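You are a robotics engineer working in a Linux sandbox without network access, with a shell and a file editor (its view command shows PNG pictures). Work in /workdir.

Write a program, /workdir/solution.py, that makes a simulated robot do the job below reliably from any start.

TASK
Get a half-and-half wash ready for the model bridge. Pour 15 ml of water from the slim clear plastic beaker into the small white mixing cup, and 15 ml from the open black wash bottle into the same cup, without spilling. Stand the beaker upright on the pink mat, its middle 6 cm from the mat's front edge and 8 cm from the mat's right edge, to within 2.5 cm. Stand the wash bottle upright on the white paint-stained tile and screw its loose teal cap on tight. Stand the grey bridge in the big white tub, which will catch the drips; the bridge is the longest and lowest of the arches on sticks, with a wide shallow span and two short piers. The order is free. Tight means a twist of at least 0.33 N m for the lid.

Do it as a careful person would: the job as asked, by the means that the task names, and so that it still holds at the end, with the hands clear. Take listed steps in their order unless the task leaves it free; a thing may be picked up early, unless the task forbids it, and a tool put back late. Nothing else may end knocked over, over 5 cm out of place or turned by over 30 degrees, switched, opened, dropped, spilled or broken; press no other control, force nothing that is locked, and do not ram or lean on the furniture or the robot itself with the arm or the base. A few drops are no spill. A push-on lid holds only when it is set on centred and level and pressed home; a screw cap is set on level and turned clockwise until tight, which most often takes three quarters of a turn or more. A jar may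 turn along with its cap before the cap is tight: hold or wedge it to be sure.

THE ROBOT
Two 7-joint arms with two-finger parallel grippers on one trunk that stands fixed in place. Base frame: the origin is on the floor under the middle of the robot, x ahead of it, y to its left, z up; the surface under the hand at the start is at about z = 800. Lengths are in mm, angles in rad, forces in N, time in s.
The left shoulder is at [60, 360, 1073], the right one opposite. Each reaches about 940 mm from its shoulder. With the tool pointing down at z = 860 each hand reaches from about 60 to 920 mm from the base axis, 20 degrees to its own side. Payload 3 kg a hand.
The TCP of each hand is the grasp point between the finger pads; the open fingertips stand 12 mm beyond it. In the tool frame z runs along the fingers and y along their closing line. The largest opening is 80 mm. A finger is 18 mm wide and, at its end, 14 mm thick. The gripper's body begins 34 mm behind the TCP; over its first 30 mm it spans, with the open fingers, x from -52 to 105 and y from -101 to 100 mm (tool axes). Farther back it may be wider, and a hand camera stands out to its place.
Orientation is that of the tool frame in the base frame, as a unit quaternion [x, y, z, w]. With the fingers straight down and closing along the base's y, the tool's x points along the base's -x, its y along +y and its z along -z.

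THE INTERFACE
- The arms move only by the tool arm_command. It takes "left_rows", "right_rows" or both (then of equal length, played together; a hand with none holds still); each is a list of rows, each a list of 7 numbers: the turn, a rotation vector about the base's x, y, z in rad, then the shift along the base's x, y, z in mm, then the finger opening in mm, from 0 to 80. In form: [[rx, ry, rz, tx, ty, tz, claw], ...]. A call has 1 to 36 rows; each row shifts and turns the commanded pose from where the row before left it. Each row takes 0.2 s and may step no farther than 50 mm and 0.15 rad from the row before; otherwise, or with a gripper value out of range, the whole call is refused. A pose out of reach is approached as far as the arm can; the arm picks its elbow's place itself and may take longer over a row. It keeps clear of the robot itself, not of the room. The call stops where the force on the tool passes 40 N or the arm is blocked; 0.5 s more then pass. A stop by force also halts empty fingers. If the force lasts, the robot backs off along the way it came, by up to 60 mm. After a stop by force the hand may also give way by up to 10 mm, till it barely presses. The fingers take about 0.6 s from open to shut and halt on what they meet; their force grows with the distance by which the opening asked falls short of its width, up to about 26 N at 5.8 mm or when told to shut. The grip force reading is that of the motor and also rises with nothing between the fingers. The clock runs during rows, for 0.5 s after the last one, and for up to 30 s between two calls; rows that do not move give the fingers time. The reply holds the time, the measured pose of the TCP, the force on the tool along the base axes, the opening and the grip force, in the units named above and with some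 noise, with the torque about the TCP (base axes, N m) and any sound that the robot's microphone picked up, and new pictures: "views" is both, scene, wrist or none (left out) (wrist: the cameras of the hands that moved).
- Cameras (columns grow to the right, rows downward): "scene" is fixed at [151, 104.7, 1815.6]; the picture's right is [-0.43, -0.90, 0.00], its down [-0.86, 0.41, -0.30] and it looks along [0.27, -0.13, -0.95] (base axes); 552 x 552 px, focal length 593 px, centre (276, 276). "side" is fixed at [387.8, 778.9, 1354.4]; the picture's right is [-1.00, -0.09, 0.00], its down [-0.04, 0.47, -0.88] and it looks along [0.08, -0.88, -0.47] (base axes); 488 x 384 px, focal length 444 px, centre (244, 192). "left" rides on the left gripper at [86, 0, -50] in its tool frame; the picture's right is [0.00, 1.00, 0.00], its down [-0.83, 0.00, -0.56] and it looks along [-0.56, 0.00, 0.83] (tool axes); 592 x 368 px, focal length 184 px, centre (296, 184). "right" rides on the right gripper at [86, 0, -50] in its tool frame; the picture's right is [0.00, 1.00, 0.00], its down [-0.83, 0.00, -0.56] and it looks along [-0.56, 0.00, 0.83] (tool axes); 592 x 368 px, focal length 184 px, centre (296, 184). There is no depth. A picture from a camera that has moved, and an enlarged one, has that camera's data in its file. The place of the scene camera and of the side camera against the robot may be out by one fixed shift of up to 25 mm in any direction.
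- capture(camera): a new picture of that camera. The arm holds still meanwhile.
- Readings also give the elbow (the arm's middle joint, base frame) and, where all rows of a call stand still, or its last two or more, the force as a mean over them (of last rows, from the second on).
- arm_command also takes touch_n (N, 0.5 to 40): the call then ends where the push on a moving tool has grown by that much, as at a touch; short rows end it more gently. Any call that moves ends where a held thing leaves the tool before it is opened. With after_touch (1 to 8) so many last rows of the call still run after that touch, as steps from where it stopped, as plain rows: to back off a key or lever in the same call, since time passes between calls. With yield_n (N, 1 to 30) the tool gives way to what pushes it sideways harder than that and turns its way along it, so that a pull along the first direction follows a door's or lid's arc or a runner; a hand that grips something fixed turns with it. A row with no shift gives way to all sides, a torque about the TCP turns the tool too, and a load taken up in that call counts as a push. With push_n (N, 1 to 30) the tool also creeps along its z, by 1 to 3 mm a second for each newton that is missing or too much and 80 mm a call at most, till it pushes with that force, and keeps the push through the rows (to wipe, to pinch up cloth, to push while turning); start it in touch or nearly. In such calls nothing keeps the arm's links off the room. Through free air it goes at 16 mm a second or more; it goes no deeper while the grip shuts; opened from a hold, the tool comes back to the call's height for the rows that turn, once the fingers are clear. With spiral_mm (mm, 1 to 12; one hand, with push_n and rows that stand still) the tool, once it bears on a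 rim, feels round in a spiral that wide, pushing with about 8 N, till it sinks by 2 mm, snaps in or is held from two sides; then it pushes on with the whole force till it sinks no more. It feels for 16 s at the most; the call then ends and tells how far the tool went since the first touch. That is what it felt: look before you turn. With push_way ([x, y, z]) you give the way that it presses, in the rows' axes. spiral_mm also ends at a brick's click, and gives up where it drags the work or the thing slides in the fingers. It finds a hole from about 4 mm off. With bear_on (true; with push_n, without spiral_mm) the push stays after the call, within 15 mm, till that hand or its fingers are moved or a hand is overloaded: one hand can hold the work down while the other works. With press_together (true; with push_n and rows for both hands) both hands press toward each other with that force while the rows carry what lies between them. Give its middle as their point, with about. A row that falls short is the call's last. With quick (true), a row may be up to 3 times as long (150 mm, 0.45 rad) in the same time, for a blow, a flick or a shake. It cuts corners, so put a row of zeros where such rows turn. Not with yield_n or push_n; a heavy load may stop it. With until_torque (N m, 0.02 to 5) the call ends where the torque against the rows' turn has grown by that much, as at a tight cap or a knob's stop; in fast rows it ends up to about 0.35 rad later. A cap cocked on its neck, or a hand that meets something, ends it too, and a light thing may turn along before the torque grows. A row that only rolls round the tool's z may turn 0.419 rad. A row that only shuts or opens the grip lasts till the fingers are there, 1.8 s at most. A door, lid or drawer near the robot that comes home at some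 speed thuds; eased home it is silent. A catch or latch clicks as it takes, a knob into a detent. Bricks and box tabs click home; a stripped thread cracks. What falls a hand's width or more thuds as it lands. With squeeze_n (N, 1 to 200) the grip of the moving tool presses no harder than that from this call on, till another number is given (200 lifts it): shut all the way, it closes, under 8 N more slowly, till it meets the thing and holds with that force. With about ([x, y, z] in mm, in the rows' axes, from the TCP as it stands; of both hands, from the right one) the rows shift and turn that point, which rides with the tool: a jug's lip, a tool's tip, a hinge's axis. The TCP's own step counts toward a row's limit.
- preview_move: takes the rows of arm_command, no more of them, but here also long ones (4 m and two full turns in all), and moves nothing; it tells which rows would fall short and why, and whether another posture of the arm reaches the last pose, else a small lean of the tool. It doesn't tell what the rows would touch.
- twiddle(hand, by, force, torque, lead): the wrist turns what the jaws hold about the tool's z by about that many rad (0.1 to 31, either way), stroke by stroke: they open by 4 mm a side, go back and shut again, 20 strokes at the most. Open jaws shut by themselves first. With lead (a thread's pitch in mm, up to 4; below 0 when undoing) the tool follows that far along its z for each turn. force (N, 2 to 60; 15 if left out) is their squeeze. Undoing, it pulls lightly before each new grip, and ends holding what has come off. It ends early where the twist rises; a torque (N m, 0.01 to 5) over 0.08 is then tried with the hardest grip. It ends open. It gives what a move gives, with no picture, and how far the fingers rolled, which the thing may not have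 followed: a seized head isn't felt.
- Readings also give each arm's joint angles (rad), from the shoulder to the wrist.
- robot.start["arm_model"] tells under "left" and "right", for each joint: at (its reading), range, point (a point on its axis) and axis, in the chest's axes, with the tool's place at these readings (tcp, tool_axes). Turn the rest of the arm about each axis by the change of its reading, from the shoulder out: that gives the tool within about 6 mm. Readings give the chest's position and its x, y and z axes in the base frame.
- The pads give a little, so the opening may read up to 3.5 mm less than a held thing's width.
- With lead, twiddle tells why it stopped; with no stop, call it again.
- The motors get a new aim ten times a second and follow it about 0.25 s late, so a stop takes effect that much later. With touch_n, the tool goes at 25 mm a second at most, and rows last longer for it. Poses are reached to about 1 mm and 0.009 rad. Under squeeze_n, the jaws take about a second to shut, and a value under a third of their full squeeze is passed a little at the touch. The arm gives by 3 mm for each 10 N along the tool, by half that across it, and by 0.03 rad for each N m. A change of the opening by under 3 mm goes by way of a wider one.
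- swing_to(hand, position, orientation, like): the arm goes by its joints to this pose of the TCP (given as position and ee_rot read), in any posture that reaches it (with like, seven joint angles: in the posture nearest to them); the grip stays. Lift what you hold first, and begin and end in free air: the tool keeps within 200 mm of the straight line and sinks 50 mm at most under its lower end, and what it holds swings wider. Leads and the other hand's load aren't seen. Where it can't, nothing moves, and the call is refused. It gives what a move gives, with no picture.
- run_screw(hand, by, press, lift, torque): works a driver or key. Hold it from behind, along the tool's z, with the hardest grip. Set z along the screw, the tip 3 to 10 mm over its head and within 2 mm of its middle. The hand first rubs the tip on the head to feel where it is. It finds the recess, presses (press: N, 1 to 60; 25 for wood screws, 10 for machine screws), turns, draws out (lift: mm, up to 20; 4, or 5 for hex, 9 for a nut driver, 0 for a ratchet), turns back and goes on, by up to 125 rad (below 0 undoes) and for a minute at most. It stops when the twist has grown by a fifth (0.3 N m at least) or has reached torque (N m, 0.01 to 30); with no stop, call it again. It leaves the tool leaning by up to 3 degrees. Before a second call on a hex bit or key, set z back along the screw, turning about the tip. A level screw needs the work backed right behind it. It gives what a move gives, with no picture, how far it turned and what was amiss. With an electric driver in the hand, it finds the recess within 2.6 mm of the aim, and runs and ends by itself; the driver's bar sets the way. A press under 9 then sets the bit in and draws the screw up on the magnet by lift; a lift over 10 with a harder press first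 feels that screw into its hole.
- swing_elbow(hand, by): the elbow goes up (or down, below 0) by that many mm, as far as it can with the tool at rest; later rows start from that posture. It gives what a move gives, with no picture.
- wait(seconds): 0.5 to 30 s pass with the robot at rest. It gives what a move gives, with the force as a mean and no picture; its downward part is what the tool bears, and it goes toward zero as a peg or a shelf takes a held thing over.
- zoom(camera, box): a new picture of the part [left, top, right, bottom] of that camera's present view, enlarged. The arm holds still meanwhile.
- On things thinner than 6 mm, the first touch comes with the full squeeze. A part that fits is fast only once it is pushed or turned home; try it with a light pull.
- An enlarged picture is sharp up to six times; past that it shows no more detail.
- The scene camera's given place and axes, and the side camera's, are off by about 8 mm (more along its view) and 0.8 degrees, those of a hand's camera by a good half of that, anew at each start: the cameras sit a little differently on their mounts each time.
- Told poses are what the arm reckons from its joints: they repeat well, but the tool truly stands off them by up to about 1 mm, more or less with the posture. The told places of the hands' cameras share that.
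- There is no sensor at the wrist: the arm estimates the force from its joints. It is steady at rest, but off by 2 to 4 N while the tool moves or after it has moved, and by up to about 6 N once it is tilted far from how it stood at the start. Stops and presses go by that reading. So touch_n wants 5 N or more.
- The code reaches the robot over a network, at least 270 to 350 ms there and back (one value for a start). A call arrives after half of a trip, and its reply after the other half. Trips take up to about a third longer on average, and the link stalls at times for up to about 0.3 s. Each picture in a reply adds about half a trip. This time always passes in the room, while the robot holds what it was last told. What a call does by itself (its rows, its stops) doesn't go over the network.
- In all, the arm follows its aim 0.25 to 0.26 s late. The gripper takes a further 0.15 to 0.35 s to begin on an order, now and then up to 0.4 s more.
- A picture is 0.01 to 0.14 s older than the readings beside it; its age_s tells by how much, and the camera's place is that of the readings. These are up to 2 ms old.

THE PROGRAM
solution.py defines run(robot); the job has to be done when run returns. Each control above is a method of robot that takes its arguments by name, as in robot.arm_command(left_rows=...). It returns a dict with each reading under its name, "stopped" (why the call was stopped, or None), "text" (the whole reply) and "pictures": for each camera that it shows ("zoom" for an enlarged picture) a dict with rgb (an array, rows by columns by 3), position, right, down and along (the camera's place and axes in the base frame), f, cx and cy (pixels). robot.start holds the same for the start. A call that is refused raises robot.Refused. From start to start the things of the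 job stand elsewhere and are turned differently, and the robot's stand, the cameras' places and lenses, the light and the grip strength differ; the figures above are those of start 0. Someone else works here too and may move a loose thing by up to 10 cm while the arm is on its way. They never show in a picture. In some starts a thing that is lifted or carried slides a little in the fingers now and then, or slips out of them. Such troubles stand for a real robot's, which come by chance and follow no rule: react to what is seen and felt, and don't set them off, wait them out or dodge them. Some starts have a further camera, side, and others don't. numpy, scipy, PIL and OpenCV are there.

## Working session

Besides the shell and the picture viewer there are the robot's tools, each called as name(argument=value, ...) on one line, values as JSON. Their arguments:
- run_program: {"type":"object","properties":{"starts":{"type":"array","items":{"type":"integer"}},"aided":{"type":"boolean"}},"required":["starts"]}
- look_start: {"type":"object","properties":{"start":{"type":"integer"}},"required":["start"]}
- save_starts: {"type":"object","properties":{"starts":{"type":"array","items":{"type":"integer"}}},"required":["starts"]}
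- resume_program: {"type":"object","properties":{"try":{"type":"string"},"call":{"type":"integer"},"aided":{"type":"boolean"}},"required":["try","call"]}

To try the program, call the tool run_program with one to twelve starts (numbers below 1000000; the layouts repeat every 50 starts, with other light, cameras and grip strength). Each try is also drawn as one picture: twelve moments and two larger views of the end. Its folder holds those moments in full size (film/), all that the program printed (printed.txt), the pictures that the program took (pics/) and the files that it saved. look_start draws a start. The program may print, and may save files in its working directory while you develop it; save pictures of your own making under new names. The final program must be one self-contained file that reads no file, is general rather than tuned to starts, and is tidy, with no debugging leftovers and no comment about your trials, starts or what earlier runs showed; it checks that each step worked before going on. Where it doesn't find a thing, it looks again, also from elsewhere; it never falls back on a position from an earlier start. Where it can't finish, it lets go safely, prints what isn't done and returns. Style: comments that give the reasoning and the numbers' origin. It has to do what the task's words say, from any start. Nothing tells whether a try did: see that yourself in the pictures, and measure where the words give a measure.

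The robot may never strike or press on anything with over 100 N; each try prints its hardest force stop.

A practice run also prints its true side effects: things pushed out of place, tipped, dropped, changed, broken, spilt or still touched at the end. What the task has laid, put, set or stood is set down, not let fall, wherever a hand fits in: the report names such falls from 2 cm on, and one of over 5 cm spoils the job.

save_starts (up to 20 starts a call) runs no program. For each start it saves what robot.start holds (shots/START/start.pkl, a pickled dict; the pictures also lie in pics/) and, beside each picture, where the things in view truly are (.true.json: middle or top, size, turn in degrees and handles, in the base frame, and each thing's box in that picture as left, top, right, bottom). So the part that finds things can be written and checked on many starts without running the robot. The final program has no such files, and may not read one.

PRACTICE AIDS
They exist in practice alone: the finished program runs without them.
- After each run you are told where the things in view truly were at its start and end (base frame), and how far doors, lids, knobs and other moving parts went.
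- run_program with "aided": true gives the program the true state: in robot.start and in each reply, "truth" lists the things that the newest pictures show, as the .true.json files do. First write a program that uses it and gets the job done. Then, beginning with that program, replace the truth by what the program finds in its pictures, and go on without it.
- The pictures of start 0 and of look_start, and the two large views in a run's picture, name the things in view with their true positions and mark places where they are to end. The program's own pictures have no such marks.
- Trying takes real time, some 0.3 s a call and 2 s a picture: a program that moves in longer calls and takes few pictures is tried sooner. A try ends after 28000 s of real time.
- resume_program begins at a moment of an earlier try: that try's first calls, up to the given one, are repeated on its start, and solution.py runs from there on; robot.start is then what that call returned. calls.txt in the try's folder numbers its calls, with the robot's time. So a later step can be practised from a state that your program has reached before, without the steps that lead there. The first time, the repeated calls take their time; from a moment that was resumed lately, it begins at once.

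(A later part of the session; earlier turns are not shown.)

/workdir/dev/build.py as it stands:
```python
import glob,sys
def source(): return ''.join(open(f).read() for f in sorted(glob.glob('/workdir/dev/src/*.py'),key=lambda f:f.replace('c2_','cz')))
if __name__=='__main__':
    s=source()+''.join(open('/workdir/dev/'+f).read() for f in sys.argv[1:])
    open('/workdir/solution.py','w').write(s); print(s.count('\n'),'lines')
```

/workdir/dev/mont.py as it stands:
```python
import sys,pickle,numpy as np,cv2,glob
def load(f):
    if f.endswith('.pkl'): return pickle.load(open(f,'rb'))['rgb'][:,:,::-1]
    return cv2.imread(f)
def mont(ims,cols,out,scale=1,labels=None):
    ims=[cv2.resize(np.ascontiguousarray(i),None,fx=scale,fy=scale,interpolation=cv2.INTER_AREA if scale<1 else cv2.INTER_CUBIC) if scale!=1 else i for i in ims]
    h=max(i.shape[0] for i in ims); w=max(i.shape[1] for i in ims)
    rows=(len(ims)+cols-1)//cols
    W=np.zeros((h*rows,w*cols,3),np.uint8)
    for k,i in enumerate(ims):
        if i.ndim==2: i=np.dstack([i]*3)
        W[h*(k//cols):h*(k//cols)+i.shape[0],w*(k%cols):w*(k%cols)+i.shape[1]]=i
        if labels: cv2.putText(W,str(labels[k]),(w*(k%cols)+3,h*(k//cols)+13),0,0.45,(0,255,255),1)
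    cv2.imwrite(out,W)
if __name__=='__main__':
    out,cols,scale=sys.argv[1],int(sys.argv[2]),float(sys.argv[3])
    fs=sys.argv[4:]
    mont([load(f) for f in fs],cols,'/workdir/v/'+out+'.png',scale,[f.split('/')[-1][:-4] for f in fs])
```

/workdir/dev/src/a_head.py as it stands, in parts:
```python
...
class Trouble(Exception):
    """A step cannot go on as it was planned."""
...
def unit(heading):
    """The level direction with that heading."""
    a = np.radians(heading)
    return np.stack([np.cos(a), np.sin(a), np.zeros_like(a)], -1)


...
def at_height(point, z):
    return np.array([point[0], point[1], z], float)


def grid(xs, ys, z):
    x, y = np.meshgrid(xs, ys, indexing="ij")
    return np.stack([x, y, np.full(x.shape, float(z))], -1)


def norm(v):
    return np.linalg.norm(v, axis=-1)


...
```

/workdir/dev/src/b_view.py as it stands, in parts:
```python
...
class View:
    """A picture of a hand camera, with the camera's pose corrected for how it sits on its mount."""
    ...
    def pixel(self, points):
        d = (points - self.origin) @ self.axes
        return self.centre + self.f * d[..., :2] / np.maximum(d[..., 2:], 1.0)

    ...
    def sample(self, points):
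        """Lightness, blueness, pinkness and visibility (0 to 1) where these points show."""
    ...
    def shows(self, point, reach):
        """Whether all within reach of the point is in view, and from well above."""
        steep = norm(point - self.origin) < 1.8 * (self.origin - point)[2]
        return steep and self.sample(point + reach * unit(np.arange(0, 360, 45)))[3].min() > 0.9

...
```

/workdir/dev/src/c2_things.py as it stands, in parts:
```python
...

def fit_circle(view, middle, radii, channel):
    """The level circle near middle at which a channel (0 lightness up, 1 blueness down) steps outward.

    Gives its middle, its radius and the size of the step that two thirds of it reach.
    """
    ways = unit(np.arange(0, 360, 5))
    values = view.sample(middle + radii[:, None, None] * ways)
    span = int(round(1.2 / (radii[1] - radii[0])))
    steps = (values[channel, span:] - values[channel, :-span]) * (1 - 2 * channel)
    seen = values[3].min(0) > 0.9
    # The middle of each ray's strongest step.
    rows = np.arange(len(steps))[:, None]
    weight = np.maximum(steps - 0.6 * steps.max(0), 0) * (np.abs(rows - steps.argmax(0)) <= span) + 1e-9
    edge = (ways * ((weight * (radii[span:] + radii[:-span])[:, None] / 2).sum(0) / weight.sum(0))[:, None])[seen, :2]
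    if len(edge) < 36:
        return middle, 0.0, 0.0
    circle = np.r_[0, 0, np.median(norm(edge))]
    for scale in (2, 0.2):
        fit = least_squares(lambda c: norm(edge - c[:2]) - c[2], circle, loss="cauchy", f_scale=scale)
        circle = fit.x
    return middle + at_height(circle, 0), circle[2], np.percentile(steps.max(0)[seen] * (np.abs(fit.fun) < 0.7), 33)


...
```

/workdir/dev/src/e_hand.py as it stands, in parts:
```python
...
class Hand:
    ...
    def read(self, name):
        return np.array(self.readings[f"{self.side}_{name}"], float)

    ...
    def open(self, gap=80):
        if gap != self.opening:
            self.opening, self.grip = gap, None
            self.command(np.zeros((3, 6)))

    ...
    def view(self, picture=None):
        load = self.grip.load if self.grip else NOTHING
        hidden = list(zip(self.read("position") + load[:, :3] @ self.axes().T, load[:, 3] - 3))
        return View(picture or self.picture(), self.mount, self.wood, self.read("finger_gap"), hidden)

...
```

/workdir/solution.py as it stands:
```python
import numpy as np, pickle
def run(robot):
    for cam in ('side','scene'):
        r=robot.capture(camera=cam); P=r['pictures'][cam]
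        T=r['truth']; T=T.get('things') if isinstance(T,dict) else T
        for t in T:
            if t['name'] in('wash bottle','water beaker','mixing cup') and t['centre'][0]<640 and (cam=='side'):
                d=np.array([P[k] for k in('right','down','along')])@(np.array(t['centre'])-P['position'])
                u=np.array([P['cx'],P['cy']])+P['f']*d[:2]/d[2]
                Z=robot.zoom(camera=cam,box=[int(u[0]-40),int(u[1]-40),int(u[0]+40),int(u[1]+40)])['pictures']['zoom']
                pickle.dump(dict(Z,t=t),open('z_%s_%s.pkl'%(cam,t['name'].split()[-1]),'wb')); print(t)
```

View /workdir/v/lv2.png

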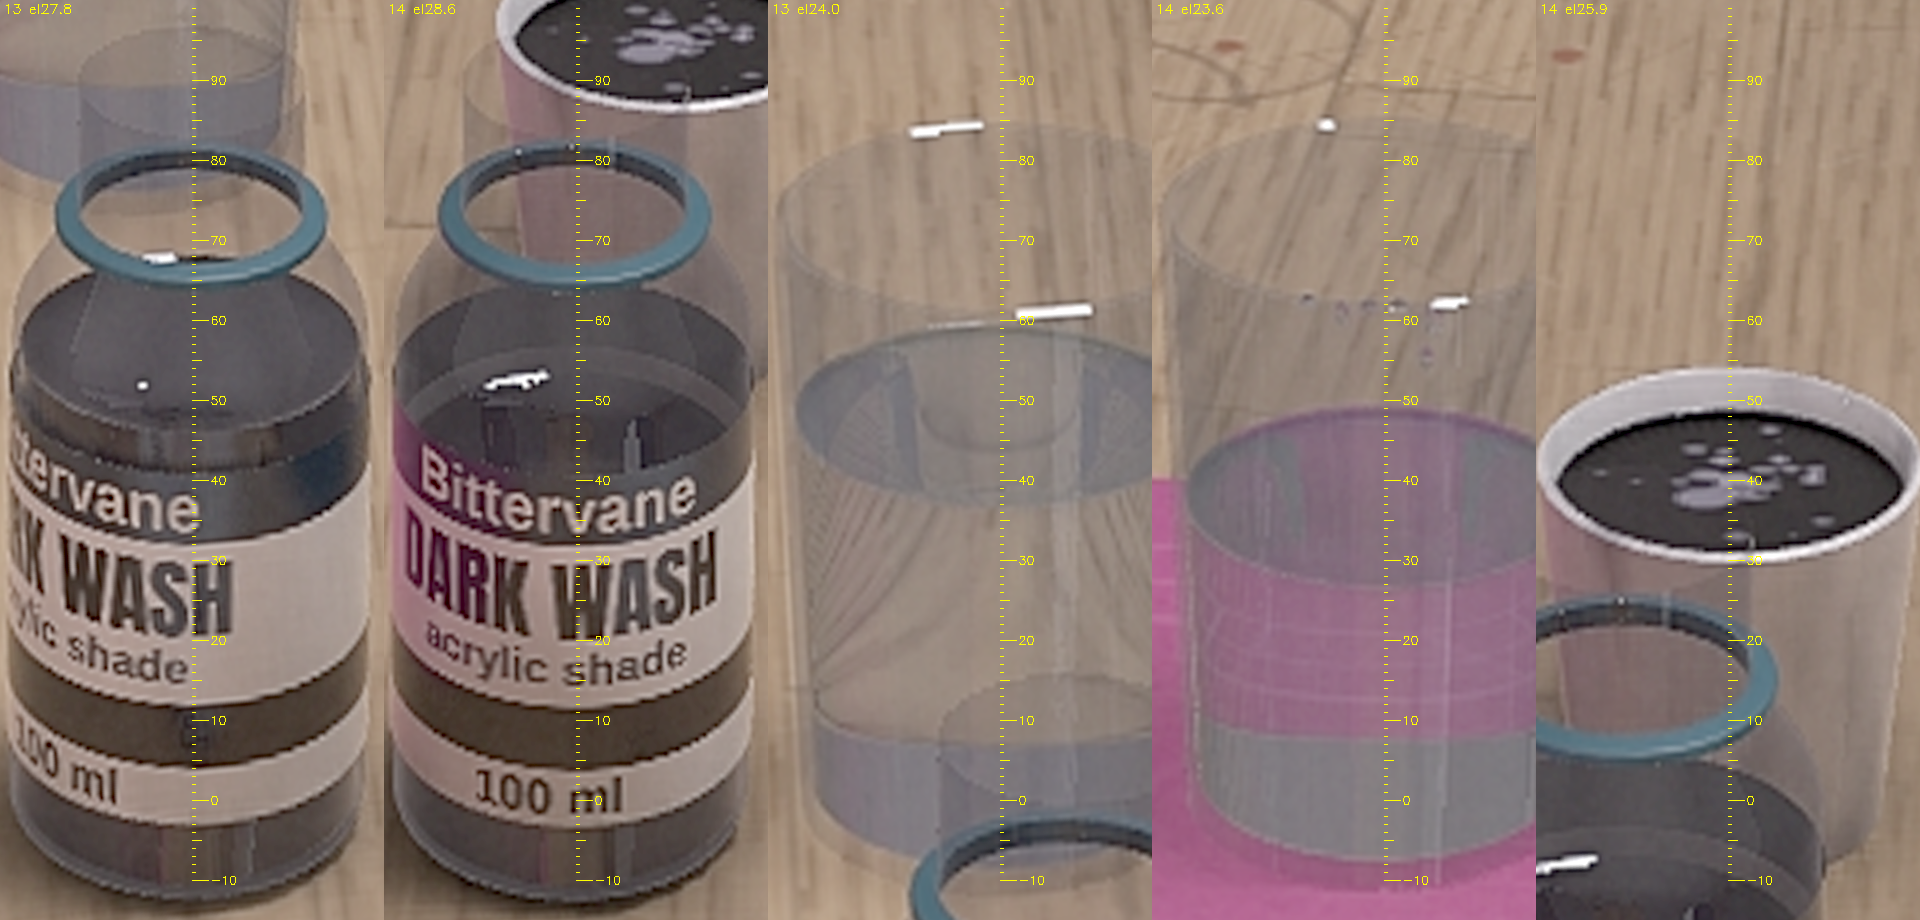

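```bash
cd /workdir/dev; cat > t1.py <<'E'
import pickle
from build import source
exec(source())
from mont import mont
ims=[];lab=[]
for n,rings in [(41,[(19.3,11)]),(43,[(19.85,15.6)]),(67,[(21.75,31.5),(21.6,38)]),(55,[(19.85,15.6)]),(53,[(19.85,15.6)]),(74,[(21.75,31.5),(21.6,38)]),(38,[(18,1.2)]),(29,[(18,1.2)])]:
    P=pickle.load(open('../runs/012_start0/p%03d.pkl'%n,'rb'))
    v=View(P,P['mount'],P['wood'],57); c=P['known']['cup'][0]
    k=8; s=np.arange(-29,29,1/k)
    pts=c+grid(s,s,42)
    im=cv2.remap(P['rgb'],v.pixel(pts).astype(np.float32),None,cv2.INTER_CUBIC)
    im=np.uint8(255*(im/255.)**.6)
    for (r,z),col in zip([(24,42)]+rings,[(255,0,0),(0,255,0),(255,255,0)]):
        p=c+z*UP+r*unit(np.arange(0,360,10)); p=v.origin+(p-v.origin)*((842-v.origin[2])/(p[:,2:]-v.origin[2]))
        for q in (p-c)[:,:2]: cv2.circle(im,(int((q[1]+29)*k),int((q[0]+29)*k)),1,col,-1)
    ims.append(im[:,:,::-1]); lab.append('%d %s'%(n,np.round(v.origin-c)))
mont(ims,4,'../v/lv2.png',1,lab)
E
python3 t1.py; grep -A7 "^66 " ../runs/012_start0/log.txt | cut -c1-150
```

```text
66 arm_c pour_water/pour/play/command r 146.8 [461.9, -272.0, 874.7] q [-0.35, 0.12, 0.4, 2.5, 0.58, 0.89, 0.64] F [-0.2, 1.1, 0.1] g 53.0 25.9 
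67 zoom pour_water/pour/close_up r None ('beaker', [465.0, -278.0, 858.0], 66.0, 30) ('cup', [437.0, -228.0, 821.0], -175.0, 0) ('bottle', [443.0, -11
68 arm_c pour_water/pour/go/play/command r 149.1 [463.5, -271.9, 960.5] q [-0.35, -0.08, 0.38, 2.46, 0.58, 1.12, 0.72] F [-1.4, 1.4, -0.6] g 53.0 26.0
69 arm_c pour_water/pour/go/play/command r 151.6 [466.6, -278.3, 959.5] q [-0.44, 0.19, 0.29, 2.28, 0.73, 1.52, 0.55] F [-0.2, 0.8, -0.1] g 53.0 25.9 
    plan right ['above'] 4 0.1s [[90.0, 62.0]]
70 arm_c pour_water/set_down/go/play/command r 153.9 [559.4, -322.9, 961.6] q [-0.48, 0.23, 0.24, 2.23, 1.03, 1.31, 0.7] F [-2.1, 0.0, -2.1] g 53.0 25
71 arm_c pour_water/set_down/lower/play/command r 160.6 [559.4, -322.8, 856.2] q [-0.5, 0.47, 0.27, 2.2, 1.04, 1.16, 0.55] F [-2.0, 0.1, 1.2] g 53.0 2
72 arm_c pour_water/set_down/open/command r 162.4 [559.4, -322.8, 856.2] q [-0.5, 0.47, 0.27, 2.2, 1.04, 1.16, 0.55] F [-1.4, 0.8, 0.8] g 80.0 0.1 
```

View /workdir/v/lv2.png

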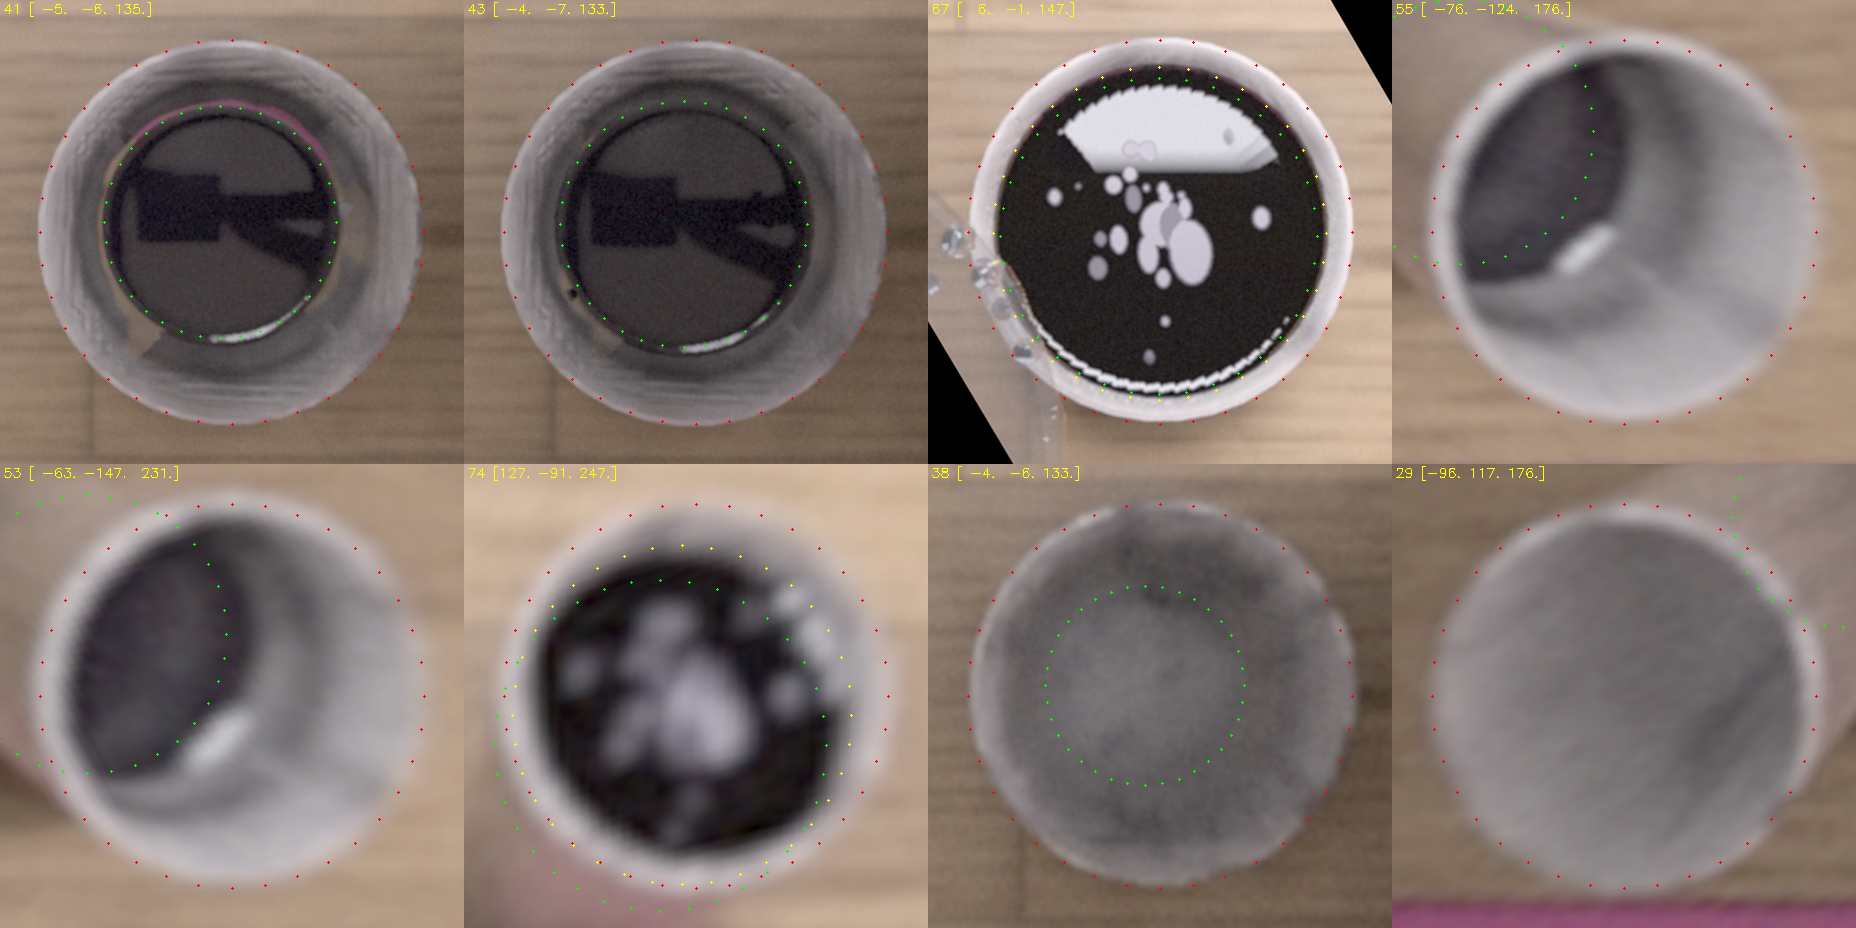

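```bash
cd /workdir/dev; python3 - <<'E'
s=open('src/c2_things.py').read()
i=s.index('def fit_circle')
s=s[:i]+'''class Bottle(Vessel):
    def search(self, views, places, yaws=None):
        """Its outline changes with its level; the teal collar under its neck gives its axis exactly."""
        place, yaw, match = super().search(views, places, yaws)
        if place is not None:
            collar = np.vstack([r * unit(np.arange(0, 360, 10)) for r in (14.8, 16.2)]) + 73.5 * UP
            for pitch in (1.0, 0.2):
                span = pitch * np.arange(-8, 9)
                near = place + grid(span, span, 0).reshape(-1, 3)
                _, blue, _, free = np.stack([v.sample(near[:, None] + collar) for v in views], 1)
                place = near[((blue * free.min(1, keepdims=True)).sum((0, 2)) - 0.01 * norm(near - place)).argmax()]
        return place, yaw, match


def fit_circle(view, middle, radii, channel):
    """The level circle near middle at which a channel (0 lightness up, 1 blueness down) steps outward.

    Gives its middle, its radius and the size of the step that half of it reaches.
    """
    ways = unit(np.arange(0, 360, 5))
    values = view.sample(middle + radii[:, None, None] * ways)
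    # The least value from there outward: a glint inside the edge then makes no step.
    least = np.minimum.accumulate(values[channel, ::-1] * (1 - 2 * channel))[::-1]
    span = int(round(1.2 / (radii[1] - radii[0])))
    steps, seen = least[span:] - least[:-span], values[3].min(0) > 0.9
    if seen.sum() < len(ways) / 2:
        return middle, 0.0, 0.0
    # The middle of each ray's strongest step.
    rows = np.arange(len(steps))[:, None]
    weight = np.maximum(steps - 0.6 * steps.max(0), 0) * (np.abs(rows - steps.argmax(0)) <= span) + 1e-9
    reach = (radii[span:] + radii[:-span]) / 2 @ weight / weight.sum(0)
    edge = (ways * reach[:, None])[seen, :2]
    circle = np.r_[0, 0, np.median(norm(edge))]
    for scale in (2, 0.2):
        fit = least_squares(lambda c: norm(edge - c[:2]) - c[2], circle, loss="cauchy", f_scale=scale)
        circle = fit.x
    return middle + at_height(circle, 0), circle[2], np.median(steps.max(0)[seen] * (np.abs(fit.fun) < 0.7))


def read_level(view, cup):
    """The ml of dark liquid in the cup, from how wide its surface looks within the rim from above."""
    rim, rim_radius, step = fit_circle(view, cup.place + CUP_HEIGHT * UP, np.arange(21, 28, 0.1), 1)
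    if step < 0.1:
        raise Trouble("the cup's rim can't be made out")
    _, radius, step = fit_circle(view, rim, np.arange(8, 22.5, 0.1), 0)
    if step < 0.5:
        return 0.0
    # The surface's radius would grow from 16 mm at the table to 22 at the rim.
    flare = 6 / CUP_HEIGHT
    above = (view.origin[2] - rim[2]) * CUP_RADIUS / rim_radius
    slope = radius / (view.origin[2] - rim[2])
    level = (slope * (above + CUP_HEIGHT) - 16) / (slope + flare)
    # The liquid is a frustum; the cup's floor and the meniscus take 3.5 mm of its height.
    return max(np.pi * ((16 + flare * (level - 3.5)) ** 3 - 16 ** 3) / (3000 * flare), 0.0)
'''
open('src/c2_things.py','w').write(s)
E
cat > t1.py <<'E'
import pickle,glob
from build import source
exec(source())
np.set_printoptions(precision=1,suppress=True,linewidth=170)
_f=fit_circle
def fit_circle(*a):
    r=_f(*a); print('   (%.2f %.2f)'%r[1:],end=''); return r
for f in sorted(glob.glob('../runs/012_start*/p*.pkl')):
    P=pickle.load(open(f,'rb')); S=pickle.load(open(f[:-8]+'state024.pkl','rb'))['hands'][P['side']=='right'] if 'start0' in f else pickle.load(open(sorted(glob.glob(f[:-8]+'state*.pkl'))[1],'rb'))['hands'][P['side']=='right']
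    v=View(P,S['mount'],S['wood'],P['state'][P['side']+'_finger_gap'])
    if 'close_up' in P['where'] and 'pour' in P['where']:
        class C: place=P['known']['cup'][0]
        print(f[-15:],'%.2f'%read_level(v,C))
    elif 'wash bottle' in P['new'] and not (P['grip'] and P['grip'][0]=='bottle') and int(f[-7:-4])<100:
        t=P['truth']['wash bottle']; c=at_height(t['centre'],800)
        if not v.shows(c+74*UP,22): continue
        s=np.arange(-8,9,4.); pl=c+[1,1.5,0]+grid(s,s,0).reshape(-1,3); o=[]
        for K in Vessel,Bottle:
            b=K("bottle", 22, 90, (21.5, 0), (21.5, 58), mouth=14, flare=-15, ready=40, onset=68.5,rate=2.8, blue=(0.4, 1.2), dark=(0.45, 2.5), step=0.25)
            p,_,m=b.search([v],pl); o+=[p is not None and (p-c)[:2]]
        print(f[-15:],'%.0f'%norm(v.origin-c),'%.2f'%m,*o)
E
python3 t1.py; grep -n "stand_bridge" ../runs/012_start7/log.txt | sed -e "s/ q \[[^]]*\]//" | grep -v captu | cut -c1-250 | head -14; cat ../runs/012_start7/printed.txt | tail -7 | cut -c1-300
```

```text
start0/p002.pkl 505 0.81 [1.4 0. ] [-0.4  1.6]
start0/p004.pkl 354 1.00 [2.7 2.2] [-2.5 -1.8]
start0/p007.pkl 505 0.85 [0.8 0.5] [-0.2  1.7]
start0/p017.pkl 354 0.99 [3. 2.] [-2.6 -1.8]
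start0/p023.pkl 456 0.63 [-2.1  4.4] [-1.1 -2.4]
start0/p027.pkl 242 0.65 [-0.1 -5.8] [0.7 2. ]
start0/p029.pkl 180 0.97 [ 0.2 -3.8] [0.2 1.2]
   (24.04 0.37)   (14.24 0.86)start0/p041.pkl 11.00
   (24.10 0.38)   (15.27 0.76)start0/p043.pkl 15.39
start0/p062.pkl 259 0.65 [-1.  -5.6] [-0.6 -0.4]
   (24.07 0.33)   (20.63 2.21)start0/p067.pkl 36.91
start0/p074.pkl 341 0.53 [-0.1 -1.2] [-0.7 -1.4]
start0/p088.pkl 177 0.97 [-3.1  3.4] [0.3 0. ]
start0/p089.pkl 177 0.79 [ 0.4 -0.8] [ 0.2 -0.2]
start0/p090.pkl 177 0.73 [ 0.4 -0.5] [0.2 0.1]
start7/p002.pkl 548 0.80 [0.3 1.7] [-1.3  1.9]
start7/p004.pkl 409 0.38 [-1.  1.] [-2.6  0.2]
start7/p007.pkl 548 0.61 [1.8 1.9] [-7.8 11.5]
start7/p017.pkl 409 0.32 [-0.7  0.5] [-2.9 -0.1]
start7/p029.pkl 244 0.65 [-4.1  5.5] [ 0.7 -0.3]
start7/p031.pkl 182 0.87 [-4.1  3. ] [0.3 0.4]
   (23.99 0.40)   (14.88 0.80)start7/p043.pkl 13.52
   (24.05 0.40)   (15.24 0.71)start7/p045.pkl 14.80
   (24.07 0.38)   (19.76 2.33)start7/p070.pkl 33.06
start7/p077.pkl 304 0.34 [ 4.4 -5.4] [0.6 0.8]
start7/p090.pkl 194 0.95 [ 1.3 -0.1] [0.1 0.5]
start7/p091.pkl 194 1.00 [1.7 0.8] [0.1 0.4]
start7/p092.pkl 194 0.95 [0.1 0.3] [-0.1  0.7]
197:138 swing stand_bridge/find_bridge/swing l 338.1 [591.2, 241.0, 970.0] F [0.2, -2.5, -0.1] g 32.6 29.0  dlike 0.06
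198:139 arm_c stand_bridge/find_bridge/open/command l 340.4 [590.9, 240.8, 970.1] F [0.1, -2.1, 1.5] g 80.1 0.1  heard: thud
207:141 swing stand_bridge/draw_bridge_out/take/swing l 353.4 [551.4, 251.0, 969.7] F [1.2, -0.6, -0.5] g 80.1 0.1  dlike 0.02
208:142 arm_c stand_bridge/draw_bridge_out/take/open/command l 355.3 [551.5, 250.9, 970.1] F [2.0, -0.9, -1.5] g 47.9 0.0 
209:143 arm_c stand_bridge/draw_bridge_out/take/go/play/command l 358.0 [786.2, 206.8, 882.7] F [-0.1, -0.3, -1.5] g 47.9 0.1 
212:145 arm_c stand_bridge/draw_bridge_out/take/go/play/command l 360.2 [835.5, 193.8, 858.3] F [1.5, -0.3, -0.3] g 47.9 0.1 
215:147 arm_c stand_bridge/draw_bridge_out/take/go/play/command l 362.6 [848.6, 191.8, 823.0] F [0.2, 0.8, -0.5] g 47.9 0.2 
216:148 arm_c stand_bridge/draw_bridge_out/take/shut/command l 364.6 [848.6, 191.7, 823.2] F [0.8, 1.2, -0.2] g 25.8 29.0 
217:149 arm_c stand_bridge/draw_bridge_out/take/shut/command l 365.6 [848.6, 191.7, 823.2] F [0.7, 1.4, -0.3] g 25.8 28.7 
218:150 arm_c stand_bridge/draw_bridge_out/take/go/play/command l 367.4 [848.6, 191.1, 852.9] F [1.1, -1.1, -0.3] g 25.8 28.8 
220:151 arm_c stand_bridge/draw_bridge_out/set_down/go/play/command l 370.2 [638.6, 203.6, 852.6] F [0.3, -0.1, -0.4] g 25.7 28.9 
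221:152 arm_c stand_bridge/draw_bridge_out/set_down/lower/play/command l 373.1 [638.3, 202.8, 826.1] F [-0.5, -0.5, -0.2] g 25.8 28.7 stopped in row 10 (left hand): the force on the tool changed by as much as was asked; the commanded pose now lies on
222:153 arm_c stand_bridge/draw_bridge_out/set_down/open/command l 374.7 [640.0, 202.0, 828.9] F [2.4, -3.2, 5.0] g 46.9 0.0 
223:154 arm_c stand_bridge/draw_bridge_out/set_down/go/play/command l 376.4 [637.3, 205.7, 880.1] F [1.5, -1.7, -0.7] g 47.8 0.0 
Not done: cap the bottle and stand it on the tile (the left hand found nothing to set its load on)
Trouble: the left hand did not get where it was sent (None)
Trouble: the left hand did not get where it was sent (None)
Trouble: the left hand did not get where it was sent (None)
Trouble: the left hand did not get where it was sent (None)
-- stand_bridge call 201 t 491.9
Not done: stand the bridge in the tub (the left hand did not get where it was sent (None))
```

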